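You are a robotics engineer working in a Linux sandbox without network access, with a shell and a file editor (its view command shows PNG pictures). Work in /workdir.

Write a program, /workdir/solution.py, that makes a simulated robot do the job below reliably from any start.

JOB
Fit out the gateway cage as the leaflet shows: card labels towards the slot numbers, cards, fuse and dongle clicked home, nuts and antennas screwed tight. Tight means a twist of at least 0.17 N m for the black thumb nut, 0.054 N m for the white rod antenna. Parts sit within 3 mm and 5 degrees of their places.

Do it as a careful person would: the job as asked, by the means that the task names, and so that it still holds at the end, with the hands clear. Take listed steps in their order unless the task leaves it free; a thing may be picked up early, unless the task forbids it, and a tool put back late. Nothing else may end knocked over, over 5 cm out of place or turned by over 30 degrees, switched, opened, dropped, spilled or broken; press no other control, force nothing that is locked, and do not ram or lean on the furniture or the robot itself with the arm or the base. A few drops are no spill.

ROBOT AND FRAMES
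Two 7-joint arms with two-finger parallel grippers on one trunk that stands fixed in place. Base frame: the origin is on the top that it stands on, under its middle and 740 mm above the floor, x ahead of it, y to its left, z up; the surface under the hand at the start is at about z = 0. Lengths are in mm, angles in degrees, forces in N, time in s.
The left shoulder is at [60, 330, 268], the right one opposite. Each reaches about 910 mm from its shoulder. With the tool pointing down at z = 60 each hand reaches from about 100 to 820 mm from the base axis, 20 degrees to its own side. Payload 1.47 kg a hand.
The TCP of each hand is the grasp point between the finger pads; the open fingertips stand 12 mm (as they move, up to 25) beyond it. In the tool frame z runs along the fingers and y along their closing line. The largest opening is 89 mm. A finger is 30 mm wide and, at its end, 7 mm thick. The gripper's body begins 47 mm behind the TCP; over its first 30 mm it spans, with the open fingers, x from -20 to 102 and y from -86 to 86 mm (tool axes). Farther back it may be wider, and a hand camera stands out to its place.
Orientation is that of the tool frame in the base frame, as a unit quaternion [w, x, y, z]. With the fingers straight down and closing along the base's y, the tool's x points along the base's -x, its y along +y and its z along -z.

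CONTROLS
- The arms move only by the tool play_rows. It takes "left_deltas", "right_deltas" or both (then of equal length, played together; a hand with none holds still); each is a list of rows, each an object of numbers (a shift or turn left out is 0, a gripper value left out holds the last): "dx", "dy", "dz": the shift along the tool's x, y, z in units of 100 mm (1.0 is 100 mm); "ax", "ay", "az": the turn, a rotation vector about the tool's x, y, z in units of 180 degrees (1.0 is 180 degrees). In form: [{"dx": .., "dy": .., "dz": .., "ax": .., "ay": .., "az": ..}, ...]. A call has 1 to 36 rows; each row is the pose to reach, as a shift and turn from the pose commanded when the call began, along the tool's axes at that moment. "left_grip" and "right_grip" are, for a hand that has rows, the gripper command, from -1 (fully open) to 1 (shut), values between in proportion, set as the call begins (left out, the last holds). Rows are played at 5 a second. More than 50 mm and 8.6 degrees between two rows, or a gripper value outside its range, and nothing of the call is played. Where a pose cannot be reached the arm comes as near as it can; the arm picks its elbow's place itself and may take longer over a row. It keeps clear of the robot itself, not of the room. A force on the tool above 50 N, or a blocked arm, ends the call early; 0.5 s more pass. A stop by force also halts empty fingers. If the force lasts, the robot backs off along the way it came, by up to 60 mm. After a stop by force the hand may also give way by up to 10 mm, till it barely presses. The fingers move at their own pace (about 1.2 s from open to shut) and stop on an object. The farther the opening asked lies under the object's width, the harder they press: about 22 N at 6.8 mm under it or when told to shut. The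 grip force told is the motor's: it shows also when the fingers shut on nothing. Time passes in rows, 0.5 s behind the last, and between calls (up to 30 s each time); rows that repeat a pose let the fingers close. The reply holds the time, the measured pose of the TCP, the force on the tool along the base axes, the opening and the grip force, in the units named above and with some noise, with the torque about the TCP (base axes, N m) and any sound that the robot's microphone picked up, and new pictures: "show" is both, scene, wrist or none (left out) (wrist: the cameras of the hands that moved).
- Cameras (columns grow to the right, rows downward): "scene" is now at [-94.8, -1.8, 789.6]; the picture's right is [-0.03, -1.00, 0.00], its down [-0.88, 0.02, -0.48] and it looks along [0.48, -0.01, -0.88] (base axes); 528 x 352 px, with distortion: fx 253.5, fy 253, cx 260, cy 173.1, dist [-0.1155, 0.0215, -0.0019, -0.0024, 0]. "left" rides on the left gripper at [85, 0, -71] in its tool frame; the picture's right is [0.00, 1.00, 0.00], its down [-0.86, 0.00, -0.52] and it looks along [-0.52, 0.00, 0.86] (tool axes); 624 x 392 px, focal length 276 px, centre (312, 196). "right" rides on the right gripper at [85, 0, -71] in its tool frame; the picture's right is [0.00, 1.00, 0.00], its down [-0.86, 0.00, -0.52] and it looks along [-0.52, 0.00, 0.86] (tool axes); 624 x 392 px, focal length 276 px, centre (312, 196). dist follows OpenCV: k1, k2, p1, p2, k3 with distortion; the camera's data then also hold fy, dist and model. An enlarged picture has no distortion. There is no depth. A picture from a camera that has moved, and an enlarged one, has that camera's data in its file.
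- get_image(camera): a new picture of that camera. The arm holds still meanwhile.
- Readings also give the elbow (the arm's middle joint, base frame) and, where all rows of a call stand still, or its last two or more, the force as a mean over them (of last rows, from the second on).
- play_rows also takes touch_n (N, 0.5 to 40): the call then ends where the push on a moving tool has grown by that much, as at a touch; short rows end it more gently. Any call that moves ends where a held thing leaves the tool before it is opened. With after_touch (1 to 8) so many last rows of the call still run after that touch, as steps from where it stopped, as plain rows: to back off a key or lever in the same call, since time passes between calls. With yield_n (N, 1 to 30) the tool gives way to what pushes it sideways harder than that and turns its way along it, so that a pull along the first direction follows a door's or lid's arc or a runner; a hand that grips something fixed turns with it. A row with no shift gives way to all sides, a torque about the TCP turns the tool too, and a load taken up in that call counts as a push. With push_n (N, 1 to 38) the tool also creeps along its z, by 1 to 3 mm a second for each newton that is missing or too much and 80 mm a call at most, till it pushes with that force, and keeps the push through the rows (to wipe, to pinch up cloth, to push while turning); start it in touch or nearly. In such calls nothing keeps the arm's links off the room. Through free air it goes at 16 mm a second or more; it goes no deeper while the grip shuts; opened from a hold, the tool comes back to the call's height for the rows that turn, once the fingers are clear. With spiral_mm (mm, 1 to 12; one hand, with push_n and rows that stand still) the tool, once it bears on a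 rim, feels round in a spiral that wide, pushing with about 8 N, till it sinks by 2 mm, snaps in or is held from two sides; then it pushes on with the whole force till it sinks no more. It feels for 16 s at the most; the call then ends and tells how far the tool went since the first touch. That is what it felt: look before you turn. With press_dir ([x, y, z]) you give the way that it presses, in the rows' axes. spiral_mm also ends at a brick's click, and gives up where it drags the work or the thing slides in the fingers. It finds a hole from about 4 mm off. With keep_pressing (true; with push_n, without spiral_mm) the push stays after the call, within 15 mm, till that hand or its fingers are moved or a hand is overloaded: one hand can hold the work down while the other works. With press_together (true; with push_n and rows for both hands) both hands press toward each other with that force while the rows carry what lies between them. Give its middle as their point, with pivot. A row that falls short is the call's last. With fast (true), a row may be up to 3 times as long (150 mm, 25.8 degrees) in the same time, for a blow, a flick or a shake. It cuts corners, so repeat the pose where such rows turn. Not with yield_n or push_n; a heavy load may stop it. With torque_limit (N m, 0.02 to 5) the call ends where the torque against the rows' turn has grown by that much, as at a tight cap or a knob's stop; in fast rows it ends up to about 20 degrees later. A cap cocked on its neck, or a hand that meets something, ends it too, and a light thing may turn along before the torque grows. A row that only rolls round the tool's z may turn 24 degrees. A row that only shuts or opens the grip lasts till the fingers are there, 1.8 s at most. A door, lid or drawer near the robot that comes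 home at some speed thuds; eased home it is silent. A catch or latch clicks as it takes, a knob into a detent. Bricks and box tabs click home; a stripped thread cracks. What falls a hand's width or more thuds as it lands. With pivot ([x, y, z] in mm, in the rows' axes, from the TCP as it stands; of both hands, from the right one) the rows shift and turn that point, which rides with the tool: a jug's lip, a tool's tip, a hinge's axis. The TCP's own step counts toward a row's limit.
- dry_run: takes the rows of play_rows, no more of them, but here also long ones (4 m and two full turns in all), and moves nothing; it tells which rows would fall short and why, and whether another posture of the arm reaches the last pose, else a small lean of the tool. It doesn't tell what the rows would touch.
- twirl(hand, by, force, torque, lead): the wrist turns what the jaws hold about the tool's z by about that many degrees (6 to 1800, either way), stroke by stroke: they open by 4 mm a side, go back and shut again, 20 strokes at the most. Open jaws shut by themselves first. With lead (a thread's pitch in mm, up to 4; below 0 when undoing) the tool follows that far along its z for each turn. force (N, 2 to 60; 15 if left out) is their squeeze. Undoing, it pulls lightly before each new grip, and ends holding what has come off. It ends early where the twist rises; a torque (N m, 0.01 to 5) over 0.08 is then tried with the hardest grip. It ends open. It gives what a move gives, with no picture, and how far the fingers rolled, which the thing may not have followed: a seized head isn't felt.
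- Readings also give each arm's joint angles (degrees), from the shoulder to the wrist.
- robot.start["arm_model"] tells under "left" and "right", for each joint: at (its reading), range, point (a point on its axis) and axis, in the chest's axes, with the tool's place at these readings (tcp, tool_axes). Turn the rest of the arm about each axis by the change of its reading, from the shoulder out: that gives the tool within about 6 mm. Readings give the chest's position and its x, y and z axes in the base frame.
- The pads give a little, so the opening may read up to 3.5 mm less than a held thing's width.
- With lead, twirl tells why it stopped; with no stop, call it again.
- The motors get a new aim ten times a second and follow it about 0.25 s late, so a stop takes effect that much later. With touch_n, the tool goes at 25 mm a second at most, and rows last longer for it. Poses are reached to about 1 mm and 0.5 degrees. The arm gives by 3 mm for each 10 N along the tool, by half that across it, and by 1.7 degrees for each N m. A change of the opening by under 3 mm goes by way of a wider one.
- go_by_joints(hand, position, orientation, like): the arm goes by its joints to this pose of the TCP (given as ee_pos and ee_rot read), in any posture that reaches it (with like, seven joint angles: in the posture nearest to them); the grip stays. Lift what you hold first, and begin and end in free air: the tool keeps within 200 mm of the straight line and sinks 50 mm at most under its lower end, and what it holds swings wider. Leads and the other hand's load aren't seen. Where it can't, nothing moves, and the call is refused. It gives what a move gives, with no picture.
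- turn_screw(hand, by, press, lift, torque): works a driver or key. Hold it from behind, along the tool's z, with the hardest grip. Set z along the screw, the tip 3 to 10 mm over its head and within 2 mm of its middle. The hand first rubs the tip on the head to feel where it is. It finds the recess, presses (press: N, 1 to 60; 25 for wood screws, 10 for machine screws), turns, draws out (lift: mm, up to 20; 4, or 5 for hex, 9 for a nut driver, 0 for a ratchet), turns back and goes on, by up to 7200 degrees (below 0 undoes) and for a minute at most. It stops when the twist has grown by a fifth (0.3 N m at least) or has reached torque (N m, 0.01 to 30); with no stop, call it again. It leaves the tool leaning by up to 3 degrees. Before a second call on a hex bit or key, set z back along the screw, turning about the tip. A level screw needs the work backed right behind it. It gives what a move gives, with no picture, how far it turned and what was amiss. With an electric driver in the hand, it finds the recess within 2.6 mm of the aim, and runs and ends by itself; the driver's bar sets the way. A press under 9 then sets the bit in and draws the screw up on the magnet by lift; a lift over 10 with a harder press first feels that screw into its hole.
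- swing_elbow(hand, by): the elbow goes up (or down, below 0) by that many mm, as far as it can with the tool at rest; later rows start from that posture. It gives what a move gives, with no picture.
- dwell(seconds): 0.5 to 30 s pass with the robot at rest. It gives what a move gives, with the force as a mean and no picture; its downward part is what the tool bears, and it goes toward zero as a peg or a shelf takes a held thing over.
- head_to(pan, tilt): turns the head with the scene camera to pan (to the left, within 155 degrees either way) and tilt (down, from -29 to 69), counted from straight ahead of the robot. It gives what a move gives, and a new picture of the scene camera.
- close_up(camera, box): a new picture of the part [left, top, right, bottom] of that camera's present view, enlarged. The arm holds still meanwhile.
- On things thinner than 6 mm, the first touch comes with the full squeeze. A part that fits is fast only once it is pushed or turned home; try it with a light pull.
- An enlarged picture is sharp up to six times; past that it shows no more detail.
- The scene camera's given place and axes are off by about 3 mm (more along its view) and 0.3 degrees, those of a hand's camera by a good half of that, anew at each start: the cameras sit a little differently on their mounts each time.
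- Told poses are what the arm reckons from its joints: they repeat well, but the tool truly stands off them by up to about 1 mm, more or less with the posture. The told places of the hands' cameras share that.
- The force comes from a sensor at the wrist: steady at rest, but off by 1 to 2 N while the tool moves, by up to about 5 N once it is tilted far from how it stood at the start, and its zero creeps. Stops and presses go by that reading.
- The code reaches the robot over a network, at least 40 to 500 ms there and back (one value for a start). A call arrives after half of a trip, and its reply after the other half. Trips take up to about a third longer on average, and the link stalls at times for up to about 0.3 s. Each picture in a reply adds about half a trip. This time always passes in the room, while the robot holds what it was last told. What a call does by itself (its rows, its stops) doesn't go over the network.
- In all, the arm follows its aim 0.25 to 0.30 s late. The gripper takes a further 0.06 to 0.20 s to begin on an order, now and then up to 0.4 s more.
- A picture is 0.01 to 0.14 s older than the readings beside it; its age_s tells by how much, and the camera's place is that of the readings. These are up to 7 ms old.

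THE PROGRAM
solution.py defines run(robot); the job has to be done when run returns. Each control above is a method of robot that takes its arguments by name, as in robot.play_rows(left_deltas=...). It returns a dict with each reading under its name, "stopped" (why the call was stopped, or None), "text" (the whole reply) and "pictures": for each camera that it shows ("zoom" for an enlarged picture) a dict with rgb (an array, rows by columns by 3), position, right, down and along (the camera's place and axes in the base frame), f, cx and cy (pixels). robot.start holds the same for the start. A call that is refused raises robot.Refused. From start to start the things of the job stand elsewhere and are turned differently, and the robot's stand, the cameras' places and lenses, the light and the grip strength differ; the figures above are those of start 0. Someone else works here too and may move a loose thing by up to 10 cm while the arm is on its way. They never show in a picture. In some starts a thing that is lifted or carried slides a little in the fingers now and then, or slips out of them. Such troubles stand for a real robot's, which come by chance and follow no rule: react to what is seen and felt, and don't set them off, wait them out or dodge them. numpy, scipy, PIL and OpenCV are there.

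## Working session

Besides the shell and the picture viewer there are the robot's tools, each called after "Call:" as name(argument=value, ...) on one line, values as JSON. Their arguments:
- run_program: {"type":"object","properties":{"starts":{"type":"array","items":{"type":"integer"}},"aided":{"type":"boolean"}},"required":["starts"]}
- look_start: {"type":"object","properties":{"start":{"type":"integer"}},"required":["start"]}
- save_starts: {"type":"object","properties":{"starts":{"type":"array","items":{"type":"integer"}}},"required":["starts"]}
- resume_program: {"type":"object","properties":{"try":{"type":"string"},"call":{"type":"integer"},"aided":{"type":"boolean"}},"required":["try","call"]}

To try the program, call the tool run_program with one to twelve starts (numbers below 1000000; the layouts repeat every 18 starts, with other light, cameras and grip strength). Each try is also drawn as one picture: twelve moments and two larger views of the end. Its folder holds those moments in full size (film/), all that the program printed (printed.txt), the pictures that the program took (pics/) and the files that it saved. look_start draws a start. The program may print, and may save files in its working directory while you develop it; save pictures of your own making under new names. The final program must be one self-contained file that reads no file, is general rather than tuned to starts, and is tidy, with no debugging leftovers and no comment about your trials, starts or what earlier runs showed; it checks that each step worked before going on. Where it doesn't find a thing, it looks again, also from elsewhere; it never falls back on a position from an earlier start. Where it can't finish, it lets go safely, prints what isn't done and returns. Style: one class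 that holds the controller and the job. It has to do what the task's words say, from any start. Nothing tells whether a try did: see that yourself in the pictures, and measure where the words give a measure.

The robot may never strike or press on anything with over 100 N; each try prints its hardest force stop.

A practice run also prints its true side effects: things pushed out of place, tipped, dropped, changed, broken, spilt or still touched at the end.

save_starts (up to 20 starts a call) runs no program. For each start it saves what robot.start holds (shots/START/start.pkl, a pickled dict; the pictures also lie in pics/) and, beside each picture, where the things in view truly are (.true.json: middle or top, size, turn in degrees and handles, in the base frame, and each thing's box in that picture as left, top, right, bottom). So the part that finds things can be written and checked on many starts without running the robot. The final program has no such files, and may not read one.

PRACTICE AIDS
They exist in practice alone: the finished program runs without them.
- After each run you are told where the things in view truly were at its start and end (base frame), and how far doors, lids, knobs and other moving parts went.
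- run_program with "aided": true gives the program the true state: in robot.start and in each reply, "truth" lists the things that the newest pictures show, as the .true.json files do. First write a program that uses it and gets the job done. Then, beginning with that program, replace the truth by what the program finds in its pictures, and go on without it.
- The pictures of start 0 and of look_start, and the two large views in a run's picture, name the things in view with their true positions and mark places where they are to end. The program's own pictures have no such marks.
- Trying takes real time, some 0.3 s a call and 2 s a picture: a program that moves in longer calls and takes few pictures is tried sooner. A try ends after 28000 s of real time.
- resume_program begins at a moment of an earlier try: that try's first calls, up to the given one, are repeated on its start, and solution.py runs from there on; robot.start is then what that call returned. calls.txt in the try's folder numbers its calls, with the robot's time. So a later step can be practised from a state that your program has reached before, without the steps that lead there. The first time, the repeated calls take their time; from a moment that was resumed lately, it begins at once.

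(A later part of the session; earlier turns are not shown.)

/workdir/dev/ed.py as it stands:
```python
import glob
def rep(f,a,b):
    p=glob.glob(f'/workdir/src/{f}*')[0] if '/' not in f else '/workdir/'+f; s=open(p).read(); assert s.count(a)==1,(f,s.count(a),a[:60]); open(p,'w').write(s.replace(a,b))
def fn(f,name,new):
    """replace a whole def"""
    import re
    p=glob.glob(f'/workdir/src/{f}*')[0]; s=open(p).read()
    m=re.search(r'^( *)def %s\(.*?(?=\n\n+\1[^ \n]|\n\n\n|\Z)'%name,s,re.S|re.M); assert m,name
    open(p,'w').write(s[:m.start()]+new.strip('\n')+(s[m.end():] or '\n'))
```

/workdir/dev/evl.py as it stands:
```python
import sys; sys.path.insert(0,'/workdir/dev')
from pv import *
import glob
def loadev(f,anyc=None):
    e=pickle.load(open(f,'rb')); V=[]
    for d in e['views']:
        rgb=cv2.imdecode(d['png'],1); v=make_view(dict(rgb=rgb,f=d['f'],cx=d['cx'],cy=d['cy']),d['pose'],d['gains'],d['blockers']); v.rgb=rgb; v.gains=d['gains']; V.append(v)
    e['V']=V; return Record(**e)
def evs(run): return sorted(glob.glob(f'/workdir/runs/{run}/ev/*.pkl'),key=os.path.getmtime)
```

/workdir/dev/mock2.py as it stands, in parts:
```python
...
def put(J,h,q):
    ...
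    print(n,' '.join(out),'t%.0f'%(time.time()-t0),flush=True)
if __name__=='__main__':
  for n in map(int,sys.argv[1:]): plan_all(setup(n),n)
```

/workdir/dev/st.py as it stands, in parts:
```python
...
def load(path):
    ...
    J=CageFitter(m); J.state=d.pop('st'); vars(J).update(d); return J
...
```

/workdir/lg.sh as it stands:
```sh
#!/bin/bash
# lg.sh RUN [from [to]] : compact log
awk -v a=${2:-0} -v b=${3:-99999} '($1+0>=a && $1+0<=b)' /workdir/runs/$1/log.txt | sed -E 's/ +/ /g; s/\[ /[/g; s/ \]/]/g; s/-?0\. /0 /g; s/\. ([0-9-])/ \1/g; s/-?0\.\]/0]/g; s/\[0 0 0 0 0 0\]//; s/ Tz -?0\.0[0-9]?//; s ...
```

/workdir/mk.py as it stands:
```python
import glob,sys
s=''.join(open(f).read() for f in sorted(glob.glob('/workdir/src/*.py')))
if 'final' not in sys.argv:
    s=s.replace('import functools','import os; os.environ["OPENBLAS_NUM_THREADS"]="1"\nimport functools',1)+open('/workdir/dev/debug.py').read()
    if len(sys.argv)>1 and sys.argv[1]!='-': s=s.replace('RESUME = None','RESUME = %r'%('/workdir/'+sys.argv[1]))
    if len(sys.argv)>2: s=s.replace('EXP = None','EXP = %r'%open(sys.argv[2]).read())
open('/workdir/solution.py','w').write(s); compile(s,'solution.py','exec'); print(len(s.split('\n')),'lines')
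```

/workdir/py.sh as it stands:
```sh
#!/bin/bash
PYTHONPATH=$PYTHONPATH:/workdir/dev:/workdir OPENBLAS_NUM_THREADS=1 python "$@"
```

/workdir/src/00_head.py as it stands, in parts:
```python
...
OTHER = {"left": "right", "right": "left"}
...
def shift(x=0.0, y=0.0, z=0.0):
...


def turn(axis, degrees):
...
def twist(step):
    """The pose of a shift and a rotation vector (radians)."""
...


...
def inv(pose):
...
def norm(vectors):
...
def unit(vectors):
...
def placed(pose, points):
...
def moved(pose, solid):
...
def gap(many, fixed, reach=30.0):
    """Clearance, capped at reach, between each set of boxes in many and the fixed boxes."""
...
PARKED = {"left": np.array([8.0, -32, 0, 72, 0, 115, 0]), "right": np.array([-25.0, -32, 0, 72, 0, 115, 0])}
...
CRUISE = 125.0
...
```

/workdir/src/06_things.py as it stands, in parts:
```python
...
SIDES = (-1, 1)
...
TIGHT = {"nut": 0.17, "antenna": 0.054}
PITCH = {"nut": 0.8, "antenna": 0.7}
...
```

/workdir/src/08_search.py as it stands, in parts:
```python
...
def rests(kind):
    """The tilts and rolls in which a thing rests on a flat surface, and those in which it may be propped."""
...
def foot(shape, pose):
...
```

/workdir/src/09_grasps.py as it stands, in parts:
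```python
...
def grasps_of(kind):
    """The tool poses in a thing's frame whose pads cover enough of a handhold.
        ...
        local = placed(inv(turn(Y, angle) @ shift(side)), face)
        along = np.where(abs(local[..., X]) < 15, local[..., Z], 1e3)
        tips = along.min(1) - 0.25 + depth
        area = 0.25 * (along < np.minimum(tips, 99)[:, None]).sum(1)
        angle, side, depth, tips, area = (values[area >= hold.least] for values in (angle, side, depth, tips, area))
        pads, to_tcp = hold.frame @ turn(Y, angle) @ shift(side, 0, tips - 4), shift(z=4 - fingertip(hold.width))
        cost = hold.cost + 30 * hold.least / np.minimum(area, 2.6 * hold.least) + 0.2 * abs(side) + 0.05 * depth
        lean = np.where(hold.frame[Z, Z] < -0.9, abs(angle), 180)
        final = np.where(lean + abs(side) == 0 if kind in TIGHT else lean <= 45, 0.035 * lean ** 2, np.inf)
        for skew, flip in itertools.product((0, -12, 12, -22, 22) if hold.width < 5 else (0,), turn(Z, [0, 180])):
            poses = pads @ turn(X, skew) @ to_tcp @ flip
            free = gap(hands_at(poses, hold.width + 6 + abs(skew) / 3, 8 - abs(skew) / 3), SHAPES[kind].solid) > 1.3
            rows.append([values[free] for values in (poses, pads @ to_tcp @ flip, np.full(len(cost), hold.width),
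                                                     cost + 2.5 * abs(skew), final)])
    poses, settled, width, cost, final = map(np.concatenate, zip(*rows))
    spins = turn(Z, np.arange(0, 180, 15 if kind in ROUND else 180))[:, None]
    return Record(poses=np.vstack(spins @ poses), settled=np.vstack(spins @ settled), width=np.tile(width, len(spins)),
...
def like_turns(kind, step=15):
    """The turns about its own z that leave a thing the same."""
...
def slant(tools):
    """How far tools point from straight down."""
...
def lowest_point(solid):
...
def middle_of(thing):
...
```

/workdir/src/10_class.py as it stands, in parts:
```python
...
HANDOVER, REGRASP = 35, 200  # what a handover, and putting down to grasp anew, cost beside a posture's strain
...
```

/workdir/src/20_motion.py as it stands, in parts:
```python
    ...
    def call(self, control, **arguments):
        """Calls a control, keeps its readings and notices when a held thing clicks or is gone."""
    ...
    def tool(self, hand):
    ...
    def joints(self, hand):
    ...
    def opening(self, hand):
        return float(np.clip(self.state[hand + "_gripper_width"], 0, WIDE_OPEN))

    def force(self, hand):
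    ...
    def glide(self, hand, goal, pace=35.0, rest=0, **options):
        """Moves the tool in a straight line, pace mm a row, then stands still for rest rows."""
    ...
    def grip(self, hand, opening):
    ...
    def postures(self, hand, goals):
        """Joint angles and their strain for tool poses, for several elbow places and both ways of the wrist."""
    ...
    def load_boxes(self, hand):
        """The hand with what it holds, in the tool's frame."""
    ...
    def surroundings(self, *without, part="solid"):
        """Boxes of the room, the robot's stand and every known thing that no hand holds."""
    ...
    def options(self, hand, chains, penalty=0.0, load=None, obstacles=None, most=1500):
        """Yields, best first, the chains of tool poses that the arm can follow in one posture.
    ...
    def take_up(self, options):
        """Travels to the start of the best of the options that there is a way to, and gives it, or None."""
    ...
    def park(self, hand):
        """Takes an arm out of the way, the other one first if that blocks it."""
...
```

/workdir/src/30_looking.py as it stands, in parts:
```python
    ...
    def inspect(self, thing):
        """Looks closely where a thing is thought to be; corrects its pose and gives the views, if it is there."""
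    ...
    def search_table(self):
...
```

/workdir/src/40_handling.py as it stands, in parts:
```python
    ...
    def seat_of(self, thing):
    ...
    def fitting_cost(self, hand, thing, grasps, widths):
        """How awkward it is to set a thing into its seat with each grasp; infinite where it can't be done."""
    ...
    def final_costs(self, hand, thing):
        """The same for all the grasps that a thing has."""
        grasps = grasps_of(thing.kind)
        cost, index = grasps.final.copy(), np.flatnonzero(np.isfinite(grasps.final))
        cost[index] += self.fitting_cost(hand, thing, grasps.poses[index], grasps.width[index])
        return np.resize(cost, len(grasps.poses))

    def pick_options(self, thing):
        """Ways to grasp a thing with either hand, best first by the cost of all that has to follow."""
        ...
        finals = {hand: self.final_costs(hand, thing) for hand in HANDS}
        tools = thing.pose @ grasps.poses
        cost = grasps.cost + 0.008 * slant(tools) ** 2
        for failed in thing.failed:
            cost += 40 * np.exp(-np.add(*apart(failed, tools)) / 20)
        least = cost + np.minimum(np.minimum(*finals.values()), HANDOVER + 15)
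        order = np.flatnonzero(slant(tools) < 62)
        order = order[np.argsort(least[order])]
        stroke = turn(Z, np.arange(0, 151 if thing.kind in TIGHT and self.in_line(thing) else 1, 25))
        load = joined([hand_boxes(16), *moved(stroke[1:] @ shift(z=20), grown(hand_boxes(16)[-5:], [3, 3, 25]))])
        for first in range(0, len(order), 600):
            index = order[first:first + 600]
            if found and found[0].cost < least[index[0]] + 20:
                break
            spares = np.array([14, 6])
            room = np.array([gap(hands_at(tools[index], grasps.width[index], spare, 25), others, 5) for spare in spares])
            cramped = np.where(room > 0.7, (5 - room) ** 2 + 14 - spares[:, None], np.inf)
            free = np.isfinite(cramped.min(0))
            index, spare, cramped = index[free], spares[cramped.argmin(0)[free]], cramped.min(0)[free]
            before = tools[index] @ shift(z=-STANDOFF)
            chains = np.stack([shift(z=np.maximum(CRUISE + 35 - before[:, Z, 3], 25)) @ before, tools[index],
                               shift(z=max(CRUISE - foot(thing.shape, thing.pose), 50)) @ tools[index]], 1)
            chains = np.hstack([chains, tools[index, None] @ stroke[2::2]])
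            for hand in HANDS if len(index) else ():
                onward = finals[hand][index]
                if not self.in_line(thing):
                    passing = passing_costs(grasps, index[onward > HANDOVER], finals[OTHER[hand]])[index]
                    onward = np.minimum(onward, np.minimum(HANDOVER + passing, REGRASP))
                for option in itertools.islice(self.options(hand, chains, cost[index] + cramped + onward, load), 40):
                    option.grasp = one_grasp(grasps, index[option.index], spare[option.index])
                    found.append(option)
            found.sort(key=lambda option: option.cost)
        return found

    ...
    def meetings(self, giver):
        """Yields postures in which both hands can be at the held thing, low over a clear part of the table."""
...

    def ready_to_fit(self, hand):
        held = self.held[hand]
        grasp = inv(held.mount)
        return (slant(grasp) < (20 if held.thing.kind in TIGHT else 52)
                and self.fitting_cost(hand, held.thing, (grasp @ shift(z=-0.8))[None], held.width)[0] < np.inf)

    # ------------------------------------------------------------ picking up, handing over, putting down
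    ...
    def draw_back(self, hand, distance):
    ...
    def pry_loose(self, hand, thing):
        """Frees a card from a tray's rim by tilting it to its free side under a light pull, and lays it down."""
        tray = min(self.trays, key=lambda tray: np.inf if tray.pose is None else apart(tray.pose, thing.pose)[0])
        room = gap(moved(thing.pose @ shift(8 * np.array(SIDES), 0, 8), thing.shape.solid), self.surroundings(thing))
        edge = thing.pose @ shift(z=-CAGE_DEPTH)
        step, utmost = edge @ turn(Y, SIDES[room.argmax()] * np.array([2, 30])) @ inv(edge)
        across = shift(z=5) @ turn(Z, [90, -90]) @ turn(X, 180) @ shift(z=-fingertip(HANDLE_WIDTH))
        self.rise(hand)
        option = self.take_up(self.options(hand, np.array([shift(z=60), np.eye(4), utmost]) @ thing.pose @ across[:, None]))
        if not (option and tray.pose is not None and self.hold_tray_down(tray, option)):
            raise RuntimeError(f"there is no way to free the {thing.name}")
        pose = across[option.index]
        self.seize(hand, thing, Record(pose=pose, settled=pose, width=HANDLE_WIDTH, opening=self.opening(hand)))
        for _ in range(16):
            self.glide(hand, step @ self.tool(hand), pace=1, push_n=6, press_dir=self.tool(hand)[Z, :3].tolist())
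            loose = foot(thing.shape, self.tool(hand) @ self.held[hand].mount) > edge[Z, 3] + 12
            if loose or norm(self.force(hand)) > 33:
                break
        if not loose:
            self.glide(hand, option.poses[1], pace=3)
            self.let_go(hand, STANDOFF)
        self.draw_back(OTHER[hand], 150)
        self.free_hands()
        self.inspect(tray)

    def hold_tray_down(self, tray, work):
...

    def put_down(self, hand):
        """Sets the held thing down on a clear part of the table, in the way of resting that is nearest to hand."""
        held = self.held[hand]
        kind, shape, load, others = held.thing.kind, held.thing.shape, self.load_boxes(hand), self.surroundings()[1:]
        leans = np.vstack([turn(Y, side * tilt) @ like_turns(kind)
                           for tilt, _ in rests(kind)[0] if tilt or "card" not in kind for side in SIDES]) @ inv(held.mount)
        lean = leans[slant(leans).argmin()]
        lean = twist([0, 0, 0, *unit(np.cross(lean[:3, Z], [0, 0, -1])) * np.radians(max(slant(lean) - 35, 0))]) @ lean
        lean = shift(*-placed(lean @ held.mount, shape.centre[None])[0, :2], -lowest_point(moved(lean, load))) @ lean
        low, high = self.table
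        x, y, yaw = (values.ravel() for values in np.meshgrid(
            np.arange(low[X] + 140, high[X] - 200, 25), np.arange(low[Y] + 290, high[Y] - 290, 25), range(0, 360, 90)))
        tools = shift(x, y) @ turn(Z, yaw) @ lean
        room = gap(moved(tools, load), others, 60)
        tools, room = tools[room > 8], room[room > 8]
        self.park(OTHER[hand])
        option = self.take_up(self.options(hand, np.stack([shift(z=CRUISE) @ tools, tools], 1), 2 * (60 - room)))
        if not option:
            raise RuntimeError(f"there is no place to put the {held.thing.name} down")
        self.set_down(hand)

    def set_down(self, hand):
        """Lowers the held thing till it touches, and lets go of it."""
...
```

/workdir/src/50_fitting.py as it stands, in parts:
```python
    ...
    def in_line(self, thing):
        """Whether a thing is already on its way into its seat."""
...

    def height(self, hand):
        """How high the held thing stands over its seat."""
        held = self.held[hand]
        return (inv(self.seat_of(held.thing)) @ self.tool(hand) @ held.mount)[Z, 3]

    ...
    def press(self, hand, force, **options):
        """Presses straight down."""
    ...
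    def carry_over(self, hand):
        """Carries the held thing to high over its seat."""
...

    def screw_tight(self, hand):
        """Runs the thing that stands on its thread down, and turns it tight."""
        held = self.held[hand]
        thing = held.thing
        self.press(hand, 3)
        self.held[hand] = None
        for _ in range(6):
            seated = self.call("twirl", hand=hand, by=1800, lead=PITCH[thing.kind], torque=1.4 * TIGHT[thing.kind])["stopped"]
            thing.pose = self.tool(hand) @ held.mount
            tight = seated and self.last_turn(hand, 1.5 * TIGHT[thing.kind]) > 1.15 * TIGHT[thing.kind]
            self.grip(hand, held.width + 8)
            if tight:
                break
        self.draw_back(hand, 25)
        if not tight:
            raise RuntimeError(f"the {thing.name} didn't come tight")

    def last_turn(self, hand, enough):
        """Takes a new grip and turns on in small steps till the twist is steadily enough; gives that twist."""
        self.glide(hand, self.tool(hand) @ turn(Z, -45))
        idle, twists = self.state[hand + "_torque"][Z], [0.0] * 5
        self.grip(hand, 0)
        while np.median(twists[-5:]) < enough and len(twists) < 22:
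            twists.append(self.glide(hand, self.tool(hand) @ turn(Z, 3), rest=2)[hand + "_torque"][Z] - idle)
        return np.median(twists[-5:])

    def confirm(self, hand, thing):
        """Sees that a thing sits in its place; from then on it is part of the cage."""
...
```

```bash
cd /workdir && cat dev/around.py; ls runs/029_start27/dbg | grep -E "^0(4[6-9]|5[0-7]|7[5-9]|8)" | tr '\n' ' '; cat res.sh; cat dev/x4.py
```

```text
"""around.py RUN x y z [lo hi]: crops of all pictures of a run that show a point"""
from evl import *
run=sys.argv[1]; P=np.array([float(x) for x in sys.argv[2:5]]); lo,hi=(int(x) for x in sys.argv[5:7]); R=float(sys.argv[7]) if len(sys.argv)>7 else 110
ims=[]
for f in sorted(glob.glob(f'/workdir/runs/{run}/pics/*.json'),key=lambda f:int(os.path.basename(f).split('_')[0])):
    n=int(os.path.basename(f).split('_')[0])
    if 'true' in f or not lo<=n<=hi: continue
    p=json.load(open(f)); l=placed(inv(camera_pose(p)),P[None])[0]
    if l[2]<30: continue
    uv=np.array([p['cx'],p['cy']])+p['f']*l[:2]/l[2]; im=np.array(Image.open(f[:-4]+'png').convert('RGB'))
    if (uv>10).all() and (uv<np.array(im.shape[1::-1])-10).all():
        s=150/(R*p['f']/l[2]); c=cv2.warpAffine(im,np.array([[s,0,150-s*uv[0]],[0,s,150-s*uv[1]]]),(300,300),flags=cv2.INTER_CUBIC)
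        c=(255*(c/255.)**.75).astype(np.uint8); cv2.putText(c,str(n),(3,14),0,.5,(255,255,0)); ims.append(c)
save(ims[:20],5,'/workdir/v/b.png')
0460_hold_bla.jpg 0462_j1_cag.jpg 0474_j1_bla.jpg 0481_j2_yel.jpg 0486_j1_yel.jpg 0486_j3_yel.jpg 0527_j2_tra.jpg 0533_j2_yel.jpg 0559_j2_yel.jpg 0565_j2_yel.jpg 0570_j1_yel.jpg 0570_j3_yel.jpg 0755_j2_nut.jpg 0762_j2_nut.jpg 0769_j2_yel.jpg 0774_j1_yel.jpg 0774_j3_yel.jpg 0861_j2_tra.jpg 0867_j2_yel.jpg 0891_j2_yel.jpg 0897_j1_yel.jpg 0897_j3_yel.jpg #!/bin/bash
# res.sh RUN N [exp] : build for resume at state N, print the call number
python mk.py runs/$1/state$(printf %04d $2).pkl $3
echo call $(( $2 - $(awk -v n=$2 '$1<=n && /REFUSED/' runs/$1/log.txt | wc -l) ))
job.take_stock()
t=job.steps[5]; job.now=t
if any(job.held.values()): job.let_go('left',35); job.rise('left')
job.persist(job.fit_part,t)
```

```bash
cd /workdir && python -c "
import cv2,numpy as np
a=[cv2.imread('runs/029_start27/dbg/'+f) for f in ('0481_j2_yel.jpg','0565_j2_yel.jpg')]
cv2.imwrite('v/b.png',np.vstack(a))"
```

```text
(no output)
```

View /workdir/v/b.png

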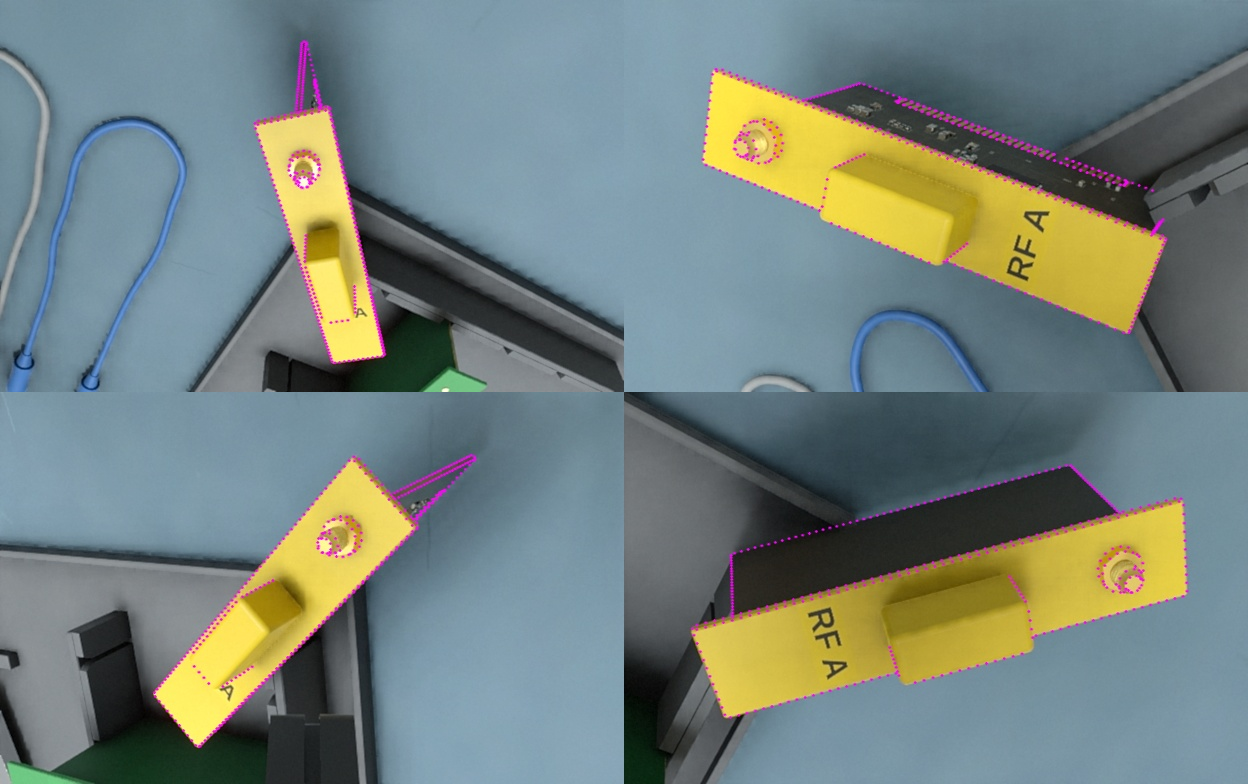

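```bash
cd /workdir && ./py.sh - <<'E'
from ed import *
rep('40','''            loose = foot(thing.shape, self.tool(hand) @ self.held[hand].mount) > edge[Z, 3] + 12
            if loose or norm(self.force(hand)) > 33:
                break
        if not loose:
            self.glide(hand, option.poses[1], pace=3)''','''            strain = norm(self.force(hand))
            loose = foot(thing.shape, self.tool(hand) @ self.held[hand].mount) - edge[Z, 3] > 8 + 2 * strain
            if loose or strain > 33:
                break
        if not loose:
            self.glide(hand, option.poses[1], pace=3, touch_n=35)''')
rep('40','for _ in range(16):','for _ in range(18):')
rep('40','''        self.inspect(tray)
''','''        if not self.inspect(tray):
            self.search_table()
''')
E
W=170 ./lg.sh 029_start22 722 790 | grep -vE "go_b" | grep -E "OFF|JUDGE|SAY|HOLD|PICK" | head -50; echo;  W=170 ./lg.sh 029_start35 735 800 | grep -vE "go_b" | grep -E "OFF|JUDGE|SAY|HOLD|PICK|twir"
```

```text
726 1256 HOLD lock bar score 0.92 n 166 fc 0 [-0.1 -0.4 0.8 0.1 -0.7 0]
729 1260 HOLD lock bar score 0.90 n 167 fc 0 [-0.3 0.3 0.2 -0.1 0.2 0]
731 1262 JUDGE cage 1 merit 0.48 score 0.66 n 1183 at [336.1 -160.5 51.8] up 1.00 fc 0 moved [1.1 -0.5 0.3 0 0 0.1]
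734 1266 HOLD lock bar score 0.90 n 167 fc 0 [0.2 0.2 -0.7 0 -0.1 0]
736 1267 JUDGE cage 1 merit 0.47 score 0.66 n 1074 at [336.2 -160.4 51.9] up 1.00 fc 0 moved [-0.1 0.1 0.3 0 0 0]
737 1271 OFF [-0.1 0.2 12.4 0.2 0.3 0.3]
738 1272 OFF [-0.2 0.2 1.8 0.1 -0.1 0.3]
739 1274 OFF [-0.5 0.4 1.7 0.1 -0.1 0.1]
740 1276 OFF [0.3 0.1 2.6 0.3 0.2 0.3]
745 1281 JUDGE lock bar 1 merit 0.82 score 0.86 n 280 at [289.3 -160.2 87.7] up 1.00 fc 0 moved [-0.2 0.1 2.7 0.1 0.6 0.3]
745 1281 SAY the lock bar doesnt sit in its place
751 1289 JUDGE lock bar 2 merit 0.74 score 0.76 n 782 at [289 -160.4 85.2] up 1.00 fc 0 moved [-0.1 -0.2 0.2 0.8 0.3 0.3]
751 1289 PICK lock bar 80 left cost 34 w 14.2 28.2 [0 0 3.1] [0 0 -1.] [65.3 21.4 0 109.7 -1.1 48.8 -23.6]
757 1301 JUDGE lock bar 3 merit 0.66 score 0.69 n 1010 at [289.6 -160.6 85.8] up 1.00 fc 0 moved [0.2 0.8 0.5 2.4 0.2 -0.1]
757 1301 JUDGE lock bar 1 merit 0.82 score 0.94 n 227 at [289.9 -160.5 85.8] up 1.00 fc 0 moved [-0.1 0.2 0 -0.1 0.5 0]
761 1309 OFF [0 0.6 0.8 2.9 1 0.2]
762 1311 OFF [0 0.6 0.8 2.9 1 0.2]
763 1312 OFF [-0.3 0.5 1.5 2.9 1 0.2]
768 1318 JUDGE lock bar 1 merit 0.82 score 0.92 n 338 at [289.7 -160.4 85.7] up 1.00 fc 0 moved [-0.1 0.4 0.7 0.2 0.7 0.1]
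768 1318 SAY the lock bar is fitted
774 1327 JUDGE nut 1 2 merit 0.92 score 0.96 n 217 at [305.9 205.7 12.5] up 1.00 fc 0 moved [0.2 -0.3 0 -0.6 -0.9 0]
774 1327 PICK nut 1 80 right cost 22 w 23.7 37.7 [0 0 6.] [0 0 -1.] [65.5 36.9 0 98.6 -0.6 44.4 -106.1]
781 1343 JUDGE nut 1 3 merit 0.90 score 0.93 n 325 at [305.9 205.5 12.4] up 1.00 fc 0 moved [-0.1 0.2 -0.2 0.1 0 0]
781 1343 JUDGE nut 1 1 merit 0.83 score 0.91 n 108 at [305.8 205.2 12.4] up 1.00 fc 0 moved [-0.2 0.3 0 0 0.2 0]
790 1358 HOLD nut 1 score 0.92 n 77 fc 0 [0 -0.1 -0.1 -0.1 1.5 0.1]

752 1356 . twir l [33 1 33 136 0 43 -106.] {by: 1800, lead: 0.8, torque: 0.238} @ [232.9 -55.9 114.7] F [0.2 -0.2 -0.4] w 34.3 0.1 | the twist at the wrist rose to the to
773 1385 SAY the nut 1 didnt come tight
780 1396 JUDGE nut 1 2 merit 0.87 score 0.91 n 221 at [232.5 -54.9 97.1] up 1.00 fc 0 moved [1.1 0.7 1.6 0.2 -1.1 0]
780 1396 PICK nut 1 80 left cost 20 w 23.7 37.7 [0 0 6.] [0 0 -1.] [66 0.8 0 135.4 -0.3 44.6 14.5]
786 1407 JUDGE nut 1 3 merit 0.78 score 0.81 n 333 at [232.1 -54.8 97.4] up 1.00 fc 0 moved [-0.2 0.5 0.3 0.5 0.3 0]
786 1407 JUDGE nut 1 1 merit 0.85 score 0.93 n 108 at [231.5 -55.3 98.1] up 1.00 fc 0 moved [-0.6 0.3 0.7 -0.1 -0.2 0]
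791 1415 OFF [0.3 1.7 0 1 -0.4 0]
792 1429 . twir l [60 1 6 135 0 45 26.] {by: 1800, lead: 0.8, torque: 0.238} @ [231.6 -56.3 118.5] F [0.8 0.1 -0.5] w 35.7 0.1 | the twist at the wrist rose to the torque
```

```bash
cd /workdir; grep -n "strain" src/40_handling.py; W=260 ./lg.sh 029_start35 735 805 | grep -E "twir| l " | sed -E 's/\{by: 1800, lead: 0.8, torque: 0.238\}//' | cut -c1-170 | head -60; for s in 18 22 23 25 34 35 27 29; do echo "== $s"; grep -E " twir |\[ *0\. +0\. +0\. +-?0\. +-?0\. +3\.\]|\[ *-?0\. +-?0\. +-?0\. +-?0\. +-?0\. +3\.\]" runs/029_start$s/log.txt | awk '{for(i=1;i<=NF;i++) if($i=="Tz") t=$(i+1); if($4=="twir") printf "\nT:"; else printf " %d", t*100+.5}' | grep -v "^T:$"; done
```

```text
188:            strain = norm(self.force(hand))
189:            loose = foot(thing.shape, self.tool(hand) @ self.held[hand].mount) - edge[Z, 3] > 8 + 2 * strain
190:            if loose or strain > 33:
735 1321 l [0 0 0 0 0 3.]  @ [232 -55.6 114.8] F [-1.1 3.5 9.8] w 22.8 27.8 Tz 0.2
736 1322 l [0 0 0 0 0 3.]  @ [232.2 -55.4 114.8] F [1.8 -1.2 -0.1] w 23.1 28.1 Tz 0.15
737 1324 l [0 0 0 0 0 3.]  @ [232.1 -55.6 114.8] F [1.8 2.5 0.5] w 23.5 27.5 Tz 0.11
738 1325 l [0 0 0 0 0 3.]  @ [232 -55.7 114.8] F [0.5 1.2 0.5] w 23.5 27.2 Tz 0.15
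739 1326 l [0 0 0 0 0 3.]  @ [232 -55.7 114.7] F [2.4 -1.6 -0.8] w 23.5 28.1 Tz 0.11
740 1328 l [0 0 0 0 0 3.]  @ [232.1 -55.6 114.7] F [2.7 -1.7 -0.9] w 24.1 28.2
741 1329 l [0 0 0 0 0 3.]  @ [232.4 -55.8 114.8] F [1.2 1.8 2.2] w 24.1 28.0
742 1330 l [0 0 0 0 0 3.]  @ [232.4 -55.9 114.8] F [3.4 -5.3 -3.8] w 24.1 28.4
743 1332 l [0 0 0 0 0 3.]  @ [232.4 -55.9 114.8] F [-0.9 2.4 7.1] w 23.5 28.0
744 1333 l [0 0 0 0 0 3.]  @ [232.4 -56 114.8] F [1.2 -0.5 -0.2] w 23.5 28.1 Tz -0.13
745 1334 l [0 0 0 0 0 3.]  @ [232.5 -56 114.8] F [0.3 0.1 0.1] w 23.1 27.9 Tz -0.11
746 1336 l [0 0 0 0 0 3.]  @ [232.4 -56.1 114.8] F [0.5 2 6.8] w 22.8 28.2 Tz -0.1
747 1337 l [0 0 0 0 0 3.]  @ [232.4 -56.3 114.8] F [1.7 -2.6 -0.3] w 22.4 27.3 Tz -0.16
748 1338 l [0 0 0 0 0 3.]  @ [232.6 -56.3 114.8] F [-1.2 1.1 7.] w 22.1 28.0 Tz 0.13
749 1340 l [0 0 0 0 0 3.]  @ [232.8 -56.3 114.8] F [-0.7 4.2 7.] w 22.4 28.2 Tz 0.13
750 1341 l [0 0 0 0 0 3.]  @ [233 -56.1 114.7] F [1.8 -1.1 3.9] w 22.4 27.4 Tz 0.22
751 1343 l  {g0.28} @ [232.9 -56.1 114.6] F [0.7 0.5 -0.2] w 31.3 0.0
752 1356 . twir l [33 1 33 136 0 43 -106.]  @ [232.9 -55.9 114.7] F [0.2 -0.2 -0.4] w 34.3 0.1 | the twist at the wrist rose to the torque asked for [fingers rolled: 0.0,
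753 1358 l [0 0 0 0 0 -45.]  @ [232.7 -55.9 114.4] F [0.4 0.5 -0.2] w 34.3 0.1
754 1360 l  {g1.0} @ [231.4 -55 114.8] F [-2.5 3.3 2.1] w 22.4 27.8
755 1361 l [0 0 0 0 0 3.]  @ [231.7 -55 114.8] F [-3.7 2.7 0.1] w 22.8 28.4 Tz 0.27
756 1362 l [0 0 0 0 0 3.]  @ [232 -54.9 114.6] F [-1.1 2.3 2.7] w 22.8 28.0 Tz 0.26
757 1364 l [0 0 0 0 0 3.]  @ [232.4 -54.8 114.6] F [-2.8 5.2 2.9] w 23.1 28.2 Tz 0.22
758 1365 l [0 0 0 0 0 3.]  @ [232.3 -55 114.7] F [-2.7 6.7 3.7] w 23.1 28.1 Tz 0.18
759 1366 l [0 0 0 0 0 3.]  @ [232.4 -55 114.6] F [-1.7 5.6 2.3] w 23.5 27.9 Tz 0.18
760 1368 l [0 0 0 0 0 3.]  @ [232.5 -55.1 114.7] F [-2.8 4.2 1.8] w 23.5 28.3 Tz 0.13
761 1369 l [0 0 0 0 0 3.]  @ [232.4 -55.2 114.7] F [-2.1 6.6 2.5] w 24.1 28.0 Tz 0.16
762 1370 l [0 0 0 0 0 3.]  @ [232.5 -55.2 114.7] F [-2.2 2.8 0.3] w 24.1 27.7
763 1372 l [0 0 0 0 0 3.]  @ [232.8 -55.2 114.8] F [-2.8 4.6 1.3] w 24.1 28.2 Tz 0.11
764 1373 l [0 0 0 0 0 3.]  @ [232.7 -55.3 114.7] F [-3.2 6.5 7.1] w 23.5 28.5 Tz -0.14
765 1374 l [0 0 0 0 0 3.]  @ [232.8 -55.3 114.7] F [-1.9 6.1 1.7] w 23.5 27.9 Tz 0.1
766 1376 l [0 0 0 0 0 3.]  @ [232.6 -55.4 114.8] F [-0.4 5.1 1.7] w 23.1 27.6 Tz -0.12
767 1377 l [0 0 0 0 0 3.]  @ [232.7 -55.6 114.8] F [-0.3 2.5 -0.6] w 22.8 27.8 Tz -0.12
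768 1378 l [0 0 0 0 0 3.]  @ [232.8 -55.6 114.8] F [1.9 -1.5 -1.] w 22.4 28.0 Tz -0.1
769 1380 l [0 0 0 0 0 3.]  @ [232.8 -55.7 114.7] F [1.1 -0.7 -0.7] w 22.1 27.4 Tz 0.11
770 1381 l [0 0 0 0 0 3.]  @ [233 -55.6 114.7] F [-0.5 1.2 0.8] w 22.4 27.9
771 1382 l [0 0 0 0 0 3.]  @ [233.2 -55.7 114.7] F [1.5 3.1 2.2] w 22.4 27.9 Tz 0.28
772 1384 l  {g0.28} @ [233 -56.1 114.8] F [1 0.4 -0.1] w 31.3 0.1
773 1385 l [0 0 -25 0 0 0]  @ [232.7 -55.8 139.5] F [0.6 0.5 -0.3] w 31.3 0.0
774 1388 . go_b l [8 -32 0 72 0 115 -60]  @ [280.9 299.4 665.2] F [0.5 -0.4 0] w 31.3 0.1
782 1402 l  {g0.15} @ [281.2 299 665.] F [0.6 -0.1 0.1] w 37.1 0.1
783 1404 . go_b l [63 -5 3 131 0 55 14.]  @ [231.9 -55.2 178.2] F [0.8 0 0.2] w 37.1 0.0
784 1406 l [1.1 -0.1 24.7 0.1 -0.2 0] {touch_n: 8} @ [232.8 -56 153.5] F [0.6 0 0] w 37.1 0.1
787 1408 l [-0.4 0.8 7.4 -0.4 -0.3 0] {touch_n: 8} @ [232.5 -55.7 146.5] F [0.6 0 -0.2] w 37.1 0.0
788 1411 l [0 0.7 27 -0.3 0.2 0] {touch_n: 5} @ [231.8 -56.1 119.8] F [0.4 0.1 0.2] w 37.1 0.0
789 1412 l [-0.4 -0.3 0.3 0.2 0 0]  @ [231.6 -56 119.] F [0.3 0.2 -0.1] w 37.1 0.0
790 1413 l  {g1.0} @ [231.5 -56 119.] F [-0.1 0.3 0.6] w 23.5 28.4
791 1415 l  {push_n: 3} @ [231.5 -56 119.] F [-0.4 1.8 3.5] w 23.5 27.5
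792 1429 . twir l [60 1 6 135 0 45 26.]  @ [231.6 -56.3 118.5] F [0.8 0.1 -0.5] w 35.7 0.1 | the twist at the wrist rose to the torque asked for [fingers rolled: 43.0, st
793 1431 l [0 0 0 0 0 -45.]  @ [232.1 -56 118.1] F [1 0.5 -0.5] w 35.7 0.1
794 1433 l  {g1.0} @ [232 -56.1 118.] F [0.8 -0.5 -0.3] w 22.4 28.1
795 1434 l [0 0 0 0 0 3.]  @ [232.4 -56.1 118.] F [1.7 0.8 0.3] w 22.8 28.1 Tz 0.29
796 1436 l [0 0 0 0 0 3.]  @ [232.2 -56.1 118.] F [0.3 0.7 -0.1] w 22.8 27.9 Tz 0.38
797 1437 l [0 0 0 0 0 3.]  @ [232.5 -56.1 117.9] F [1.1 0.8 0.1] w 23.1 27.2 Tz 0.32
798 1438 l  {g0.28} @ [232.6 -56.2 117.9] F [0.7 0.3 0.1] w 31.3 0.0
799 1440 l [0 0 -25 0 0 0]  @ [232.5 -56.8 143.4] F [0 0.2 -0.5] w 31.3 0.1
802 1444 . go_b l [42 -2 -7 133 10 49 88.]  @ [399.3 62.1 152.2] F [0.3 0.6 -0.2] w 31.3 0.0
805 1446 . go_b l [49 1 3 114 -7 70 66.]  @ [362 -13.1 232.6] F [0.5 0.8 -0.4] w 31.3 0.1
== 18

T: 11 19 21 20 24 27 23 34 32
T: 15 14 16 21 35 37 38
T: 8 7 15 16 16
T: 9 9 13 17 18
== 22

T: 12 24 30 35 26 29 27 31 36 29 50
T: 15 9 23 25 37 25 29 33
T: 11 11 16 15 19
T: 22 18 17
== 23

T: 23 8 34 36 26
T: 14 19 18 13 10 5 10 -1 -3 -11 -10 18 21 18 23 27 40
T: 11 9 11 10 15 14 11 11 7 12 16 17
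T: 12 11 8 8 10 16 19 20
== 25

T: 19 29 30 28
T: 23 23 31
T: 8 7 7 10 0 10 14
T: 6 6 8 8 7
== 34

T: 20 26 19 31 35 33
T: 23 13 33 25 14 16 21 32 12 21 14 16 14 1 5 7 6
T: 39 22 25 9 28 13 6 11 -1 3 5 6 -8 -4 0 31 40
T: 22 26 17 24 13 25 16 12 10 3 5 -9 -13 10 30 40 24
T: 12 10 13 20 19
T: 3 10 11 10 15 10 12
== 35

T: 14 17 19 26 18 0 7 22 24 19 17 13 9 14 20 3 4
T: 21 16 19 23 18 21 6 10 4 6 0 -15 -8 -14 -17 3 23
T: 35 20 15 11 15 11 7 4 5 -3 -12 -10 -9 -15 13 13 22
T: 27 26 22 18 18 13 16 6 11 -13 10 -11 -11 -9 11 6 28
T: 29 38 32
T: 6 16 20 20 17 37 30 40
T: 6 8 7 15 14
T: 9 6 8 5 7 11 15
== 27

T: 18 21 18 18 19 24 25 32
== 29

T: 22 19 26 18 34 38 30
```

```bash
cd /workdir && for s in 35 34 23; do echo == $s; grep -E " twir |push_n': 3\}|PART (nut|ant)" runs/029_start$s/log.txt | sed -E 's/.*(PART.*)/\1/; s/.*\. (twir|play).*@ \[[^]]* ([0-9.]+) *\] F.*\|(.*)/\1 \2 \3/; s/the twist at the wrist rose to the torque asked for/TQ/' | cut -c1-90 | awk '/^PART/{printf "\n%s:", $2 $3; next} {gsub(/fingers rolled|strokes|[][\x27]/,""); printf " %s;", $0}' | sed -E 's/ +/ /g'; echo; done
```

```text
== 35

nut1: play 122.1 ; twir 118.8 : 1170.0, : 7; twir 115.2 : 900.0, : 6; twir 115. TQ : 120.0, : 3, stopped: the twist at the wrist ros; twir 114.9 TQ : 20.0, : 2, stopped: the twist at the wrist ros; twir 114.7 TQ : 1.0, : 2, stopped: the twist at the wrist rose; twir 114.7 TQ : 0.0, : 2, stopped: the twist at the wrist rose;
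nut1: play 119. ; twir 118.5 TQ : 43.0, : 2, stopped: the twist at the wrist ros;
nut2: play 121.9 ; twir 119.7 : 1130.0, : 7; twir 118.4 : 900.0, : 6; twir 117.9 TQ : 205.0, : 4, stopped: the twist at the wrist ro;
antennaof: play 159.2 ; twir 157.2 : 1090.0, : 7; twir 156.8 : 920.0, : 6; twir 156.1 TQ : 132.0, : 3, stopped: the twist at the wrist ro;
antennaof: play 159.6 ; twir 159.1 : 1080.0, : 7; twir 157.6 : 910.0, : 6; twir 157. TQ : 131.0, : 3, stopped: the twist at the wrist ros;
== 34

nut1: play 122.4 ; twir 120.2 : 1150.0, : 7; twir 118.5 : 900.0, : 6; twir 117.6 TQ : 145.0, : 3, stopped: the twist at the wrist ro;
nut2: play 123.3 ; twir 120.4 : 1060.0, : 7; twir 118.4 : 910.0, : 6; twir 117.1 TQ : 249.0, : 4, stopped: the twist at the wrist ro; twir 117.4 TQ : 10.0, : 2, stopped: the twist at the wrist ros; twir 117. TQ : 0.0, : 2, stopped: the twist at the wrist rose ;
antennaof: play 158.8 ; twir 156.3 : 1100.0, : 7; twir 155.1 : 900.0, : 6; twir 154.2 TQ : 132.0, : 3, stopped: the twist at the wrist ro;
antennaof: play 160.6 ; twir 158.8 : 1040.0, : 7; twir 156.4 : 660.0, : 8; twir 154.8 TQ : 433.0, : 7, stopped: the twist at the wrist ro;
== 23

nut1: play 122.5 ; twir 119.7 : 1070.0, : 7; twir 117.5 : 900.0, : 6; twir 116.8 TQ : 244.0, : 4, stopped: the twist at the wrist ro;
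nut2: play 122.6 ; twir 120.4 : 1090.0, : 7; twir 119.8 : 900.0, : 6; twir 119.6 TQ : 231.0, : 4, stopped: the twist at the wrist ro;
antennaof: play 158.5 ; twir 156.7 : 1120.0, : 7; twir 156. : 900.0, : 6; twir 155.3 TQ : 137.0, : 3, stopped: the twist at the wrist ro;
antennaof: play 157.8 ; twir 156.8 : 1090.0, : 7; twir 155.5 : 910.0, : 6; twir 155.8 TQ : 131.0, : 3, stopped: the twist at the wrist ro;
```

```bash
cd /workdir && ./py.sh - <<'E'
from ed import *
fn('50','screw_tight','''
    def screw_tight(self, hand):
        """Runs the thing that stands on its thread down, and turns it tight."""
        self.press(hand, 3)
        held, self.held[hand] = self.held[hand], None
        thing, needed = held.thing, TIGHT[held.thing.kind]
        for _ in range(6):
            seated = self.call("twirl", hand=hand, by=1800, lead=PITCH[thing.kind], torque=1.4 * needed)["stopped"]
            too_low = max((self.seat_of(thing) - self.tool(hand) @ held.mount)[Z, 3], 0)
            self.glide(hand, shift(z=too_low) @ self.tool(hand) @ turn(Z, -45 if seated else 0))
            thing.pose = self.tool(hand) @ held.mount
            tight = seated and self.last_turn(hand, 1.5 * needed) > 1.1 * needed
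            self.grip(hand, held.width + 8)
            if tight:
                break
        self.draw_back(hand, 25)
        if not tight:
            raise RuntimeError(f"the {thing.name} didn't come tight")
''')
fn('50','last_turn','''
    def last_turn(self, hand, enough):
        """Grips and turns on in small steps till the twist is steadily enough; gives the greatest steady twist."""
        idle, twists, steady = self.state[hand + "_torque"][Z], [0.0] * 4, 0.0
        self.grip(hand, 0)
        while steady < enough and len(twists) < 21:
            twists.append(self.glide(hand, self.tool(hand) @ turn(Z, 3), rest=2)[hand + "_torque"][Z] - idle)
            steady = max(steady, np.median(twists[-5:]))
        return steady
''')
rep('09','final = np.where(lean + abs(side) == 0 if kind in TIGHT else lean <= 45, 0.035 * lean ** 2, np.inf)','final = np.where(lean <= 45, 0.035 * lean ** 2, np.inf)')
rep('40','''        """The same for all the grasps that a thing has."""
        grasps = grasps_of(thing.kind)
        cost, index = grasps.final.copy(), np.flatnonzero(np.isfinite(grasps.final))
''','''        """The same for all the grasps that a thing has; on its thread it has to be held along its axis."""
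        grasps = grasps_of(thing.kind)
        cost, distinct = grasps.final.copy(), grasps.poses[:len(grasps.final)]
        if self.on_thread(thing):
            cost[slant(distinct) + norm(distinct[:, :2, 3]) > 1] = np.inf
        index = np.flatnonzero(np.isfinite(cost))
''')
rep('40','151 if thing.kind in TIGHT and self.in_line(thing) else 1','151 if self.on_thread(thing) else 1')
rep('40','np.minimum(HANDOVER + passing, REGRASP))','np.minimum(HANDOVER + passing, REGRASP + 0.8 * slant(grasps.poses[index])))')
rep('50','''    def height(self, hand):''','''    def on_thread(self, thing):
        return thing.kind in TIGHT and self.in_line(thing)

    def height(self, hand):''')
rep('50','''                if not self.in_line(thing):
                    raise RuntimeError(f"the {thing.name} didn't stay''','''                if not self.on_thread(thing):
                    raise RuntimeError(f"the {thing.name} didn't stay''')
fn('40','ready_to_fit','''
    def ready_to_fit(self, hand):
        held = self.held[hand]
        grasp = inv(held.mount) @ shift(z=-0.8)
        return slant(grasp) < 56 and self.fitting_cost(hand, held.thing, grasp[None], held.width)[0] < np.inf
''')
fn('40','put_down','''
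    def resting_lean(self, hand):
        """How to hold the tool to lay its thing down: as upright as the thing can rest, else in the nearest way."""
        held = self.held[hand]
        kind = held.thing.kind
        leans = np.vstack([turn(Y, side * tilt) @ like_turns(kind) @ inv(held.mount)
                           for tilt, _ in rests(kind)[0] if tilt or "card" not in kind for side in SIDES])
        lean = leans[np.argmin(np.maximum(slant(leans) - 52, 0) - 0.01 * (leans @ held.mount)[:, Z, Z] + 1e-5 * slant(leans))]
        lean = twist([0, 0, 0, *unit(np.cross(lean[:3, Z], [0, 0, -1])) * np.radians(max(slant(lean) - 42, 0))]) @ lean
        middle = placed(lean @ held.mount, held.thing.shape.centre[None])[0]
        return shift(*-middle[:2], -lowest_point(moved(lean, self.load_boxes(hand)))) @ lean

    def put_down(self, hand):
        """Sets the held thing down on a clear part of the table, if need be within the other hand's reach."""
        thing, (low, high) = self.held[hand].thing, self.table
        spots = shift(*np.mgrid[low[X] + 140:high[X] - 200:25, low[Y] + 290:high[Y] - 290:25]).reshape(-1, 1, 4, 4)
        spots = np.vstack(spots @ turn(Z, np.arange(0, 360, 90)))
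        tools = spots @ self.resting_lean(hand)
        room = gap(moved(tools, self.load_boxes(hand)), self.surroundings()[1:], 60)
        cost = np.where(room > 8, 2 * (60 - room), np.inf)
        if thing.tries > 1:
            cost += np.minimum(self.postures(OTHER[hand], spots @ shift(z=40) @ turn(X, 180))[1].min(-1), 150)
        self.park(OTHER[hand])
        if not self.take_up(self.options(hand, np.stack([shift(z=CRUISE) @ tools, tools], 1), cost)):
            raise RuntimeError(f"there is no place to put the {thing.name} down")
        self.set_down(hand)
''')
E
python mk.py; cat dev/st.py; ls runs/029_start27/state1[23]* runs/029_start29/state0[89]* runs/029_start29/state11*
```

```text
2047 lines
import sys,pickle,time
sys.path.insert(0,'/workdir'); sys.path.insert(0,'/workdir/dev')
from mock2 import *
def load(path):
    d=pickle.load(open('/workdir/'+path,'rb')); m=Mock(0); m.start=d.pop('start0')
    J=CageFitter(m); J.state=d.pop('st'); vars(J).update(d); return J
def show(J):
    for t in J.things: print(t.name, None if t.pose is None else (middle_of(t).round(), round(t.pose[2,2],2), round(np.degrees(np.arctan2(t.pose[1,1],t.pose[0,1]))-90)), 'F' if t.fitted else '')
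runs/029_start27/state1218.pkl
runs/029_start27/state1290.pkl
runs/029_start27/state1318.pkl
runs/029_start27/state1348.pkl
runs/029_start27/state1378.pkl
runs/029_start29/state0814.pkl
runs/029_start29/state0845.pkl
runs/029_start29/state0870.pkl
runs/029_start29/state0896.pkl
runs/029_start29/state1122.pkl
runs/029_start29/state1150.pkl
runs/029_start29/state1175.pkl
```

```bash
cd /workdir && ./py.sh - <<'E'
from ed import *
rep('40','''        if thing.tries > 1:
            cost += np.minimum(self.postures(OTHER[hand], spots @ shift(z=40) @ turn(X, 180))[1].min(-1), 150)
''','''        cost += np.minimum(self.postures(OTHER[hand], spots @ shift(z=40) @ turn(X, 180))[1].min(-1), 60 * thing.tries)
''')
rep('40','''table, if need be within the other hand's reach."""''','''table; after failed tries, where both hands reach it."""''')
E
python mk.py; cat > dev/t19.py <<'E'
from st import *
def sim(path,name,tilt=None):
    J=load(path); t=next(t for t in J.steps if t.name==name); t.tries=0
    if tilt is not None:
        p=shift(*middle_of(t)[:2])@turn(Z,40)@turn(Y,tilt); t.pose=shift(z=-foot(t.shape,p))@p
    out=[]
    for i in range(5):
        t.tries+=1; t0=time.time()
        O=J.pick_options(t)
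        if not O: out.append('NOPICK'); break
        o=O[0]; h=o.hand; put(J,OTHER[h],PARKED[OTHER[h]]); put(J,h,o.joints[2]); J.held[h]=Record(thing=t,mount=inv(o.grasp.settled),width=o.grasp.width); J.state[h+'_gripper_width']=o.grasp.width
        out.append('%s c%.0f lean%.0f sl%.0f'%(h[0],o.cost,slant(o.grasp.pose),slant(o.poses[1]))); J.rise=lambda h:0
        if J.ready_to_fit(h): J.carry_over(h); out.append('FIT'); break
        if next(J.meetings(h),None): out.append('HAND'); break
        J.set_down=lambda h:0; J.put_down(h); p=shift(z=-CRUISE)@J.tool(h)@J.held[h].mount; J.held[h]=None
        out.append('down %s tilt %.0f drop %.0f t%.0f |'%(p[:2,3].round(),np.degrees(np.arccos(np.clip(p[2,2],-1,1))),foot(t.shape,p),time.time()-t0)); t.pose=shift(z=-foot(t.shape,p))@p
    print(path[5:],name,tilt,*out,flush=True)
if __name__=='__main__':
  sim('runs/029_start27/state1290.pkl','nut 2');sim('runs/029_start27/state1348.pkl','nut 2')
  sim('runs/029_start29/state0814.pkl','nut 1');sim('runs/029_start29/state0870.pkl','nut 1');sim('runs/029_start29/state1150.pkl','nut 2')
  for tilt in (48,90,180): sim('runs/029_start27/state1348.pkl','nut 2',tilt)
  for n in ('fuse','dongle','antenna of slot 3'): sim('runs/029_start29/state1150.pkl',n);
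  sim('runs/029_start27/state1348.pkl','fuse',90)
E
./py.sh dev/t19.py
```

```text
2046 lines
029_start27/state1290.pkl nut 2 None r c287 lean60 sl8 down [524. 134.] tilt 48 drop 0 t8 | r c52 lean15 sl33 FIT
029_start27/state1348.pkl nut 2 None r c51 lean15 sl33 FIT
029_start29/state0814.pkl nut 1 None r c47 lean15 sl16 FIT
029_start29/state0870.pkl nut 1 None r c55 lean30 sl18 FIT
029_start29/state1150.pkl nut 2 None r c53 lean30 sl18 FIT
029_start27/state1348.pkl nut 2 48 l c39 lean15 sl33 FIT
029_start27/state1348.pkl nut 2 90 l c135 lean90 sl0 HAND
029_start27/state1348.pkl nut 2 180 r c104 lean150 sl30 down [517. 159.] tilt 180 drop -0 t9 | r c101 lean150 sl30 down [517. 159.] tilt 180 drop -0 t9 | r c101 lean150 sl30 down [517. 159.] tilt 180 drop -0 t9 | r c101 lean150 sl30 down [517. 159.] tilt 180 drop -0 t10 | r c101 lean150 sl30 down [517. 159.] tilt 180 drop -0 t9 |
029_start29/state1150.pkl fuse None r c97 lean30 sl28 FIT
029_start29/state1150.pkl dongle None l c21 lean0 sl1 FIT
029_start29/state1150.pkl antenna of slot 3 None l c21 lean0 sl0 FIT
029_start27/state1348.pkl fuse 90 r c286 lean75 sl15 down [517. 251.] tilt 90 drop 0 t5 | l c100 lean90 sl0 HAND
```

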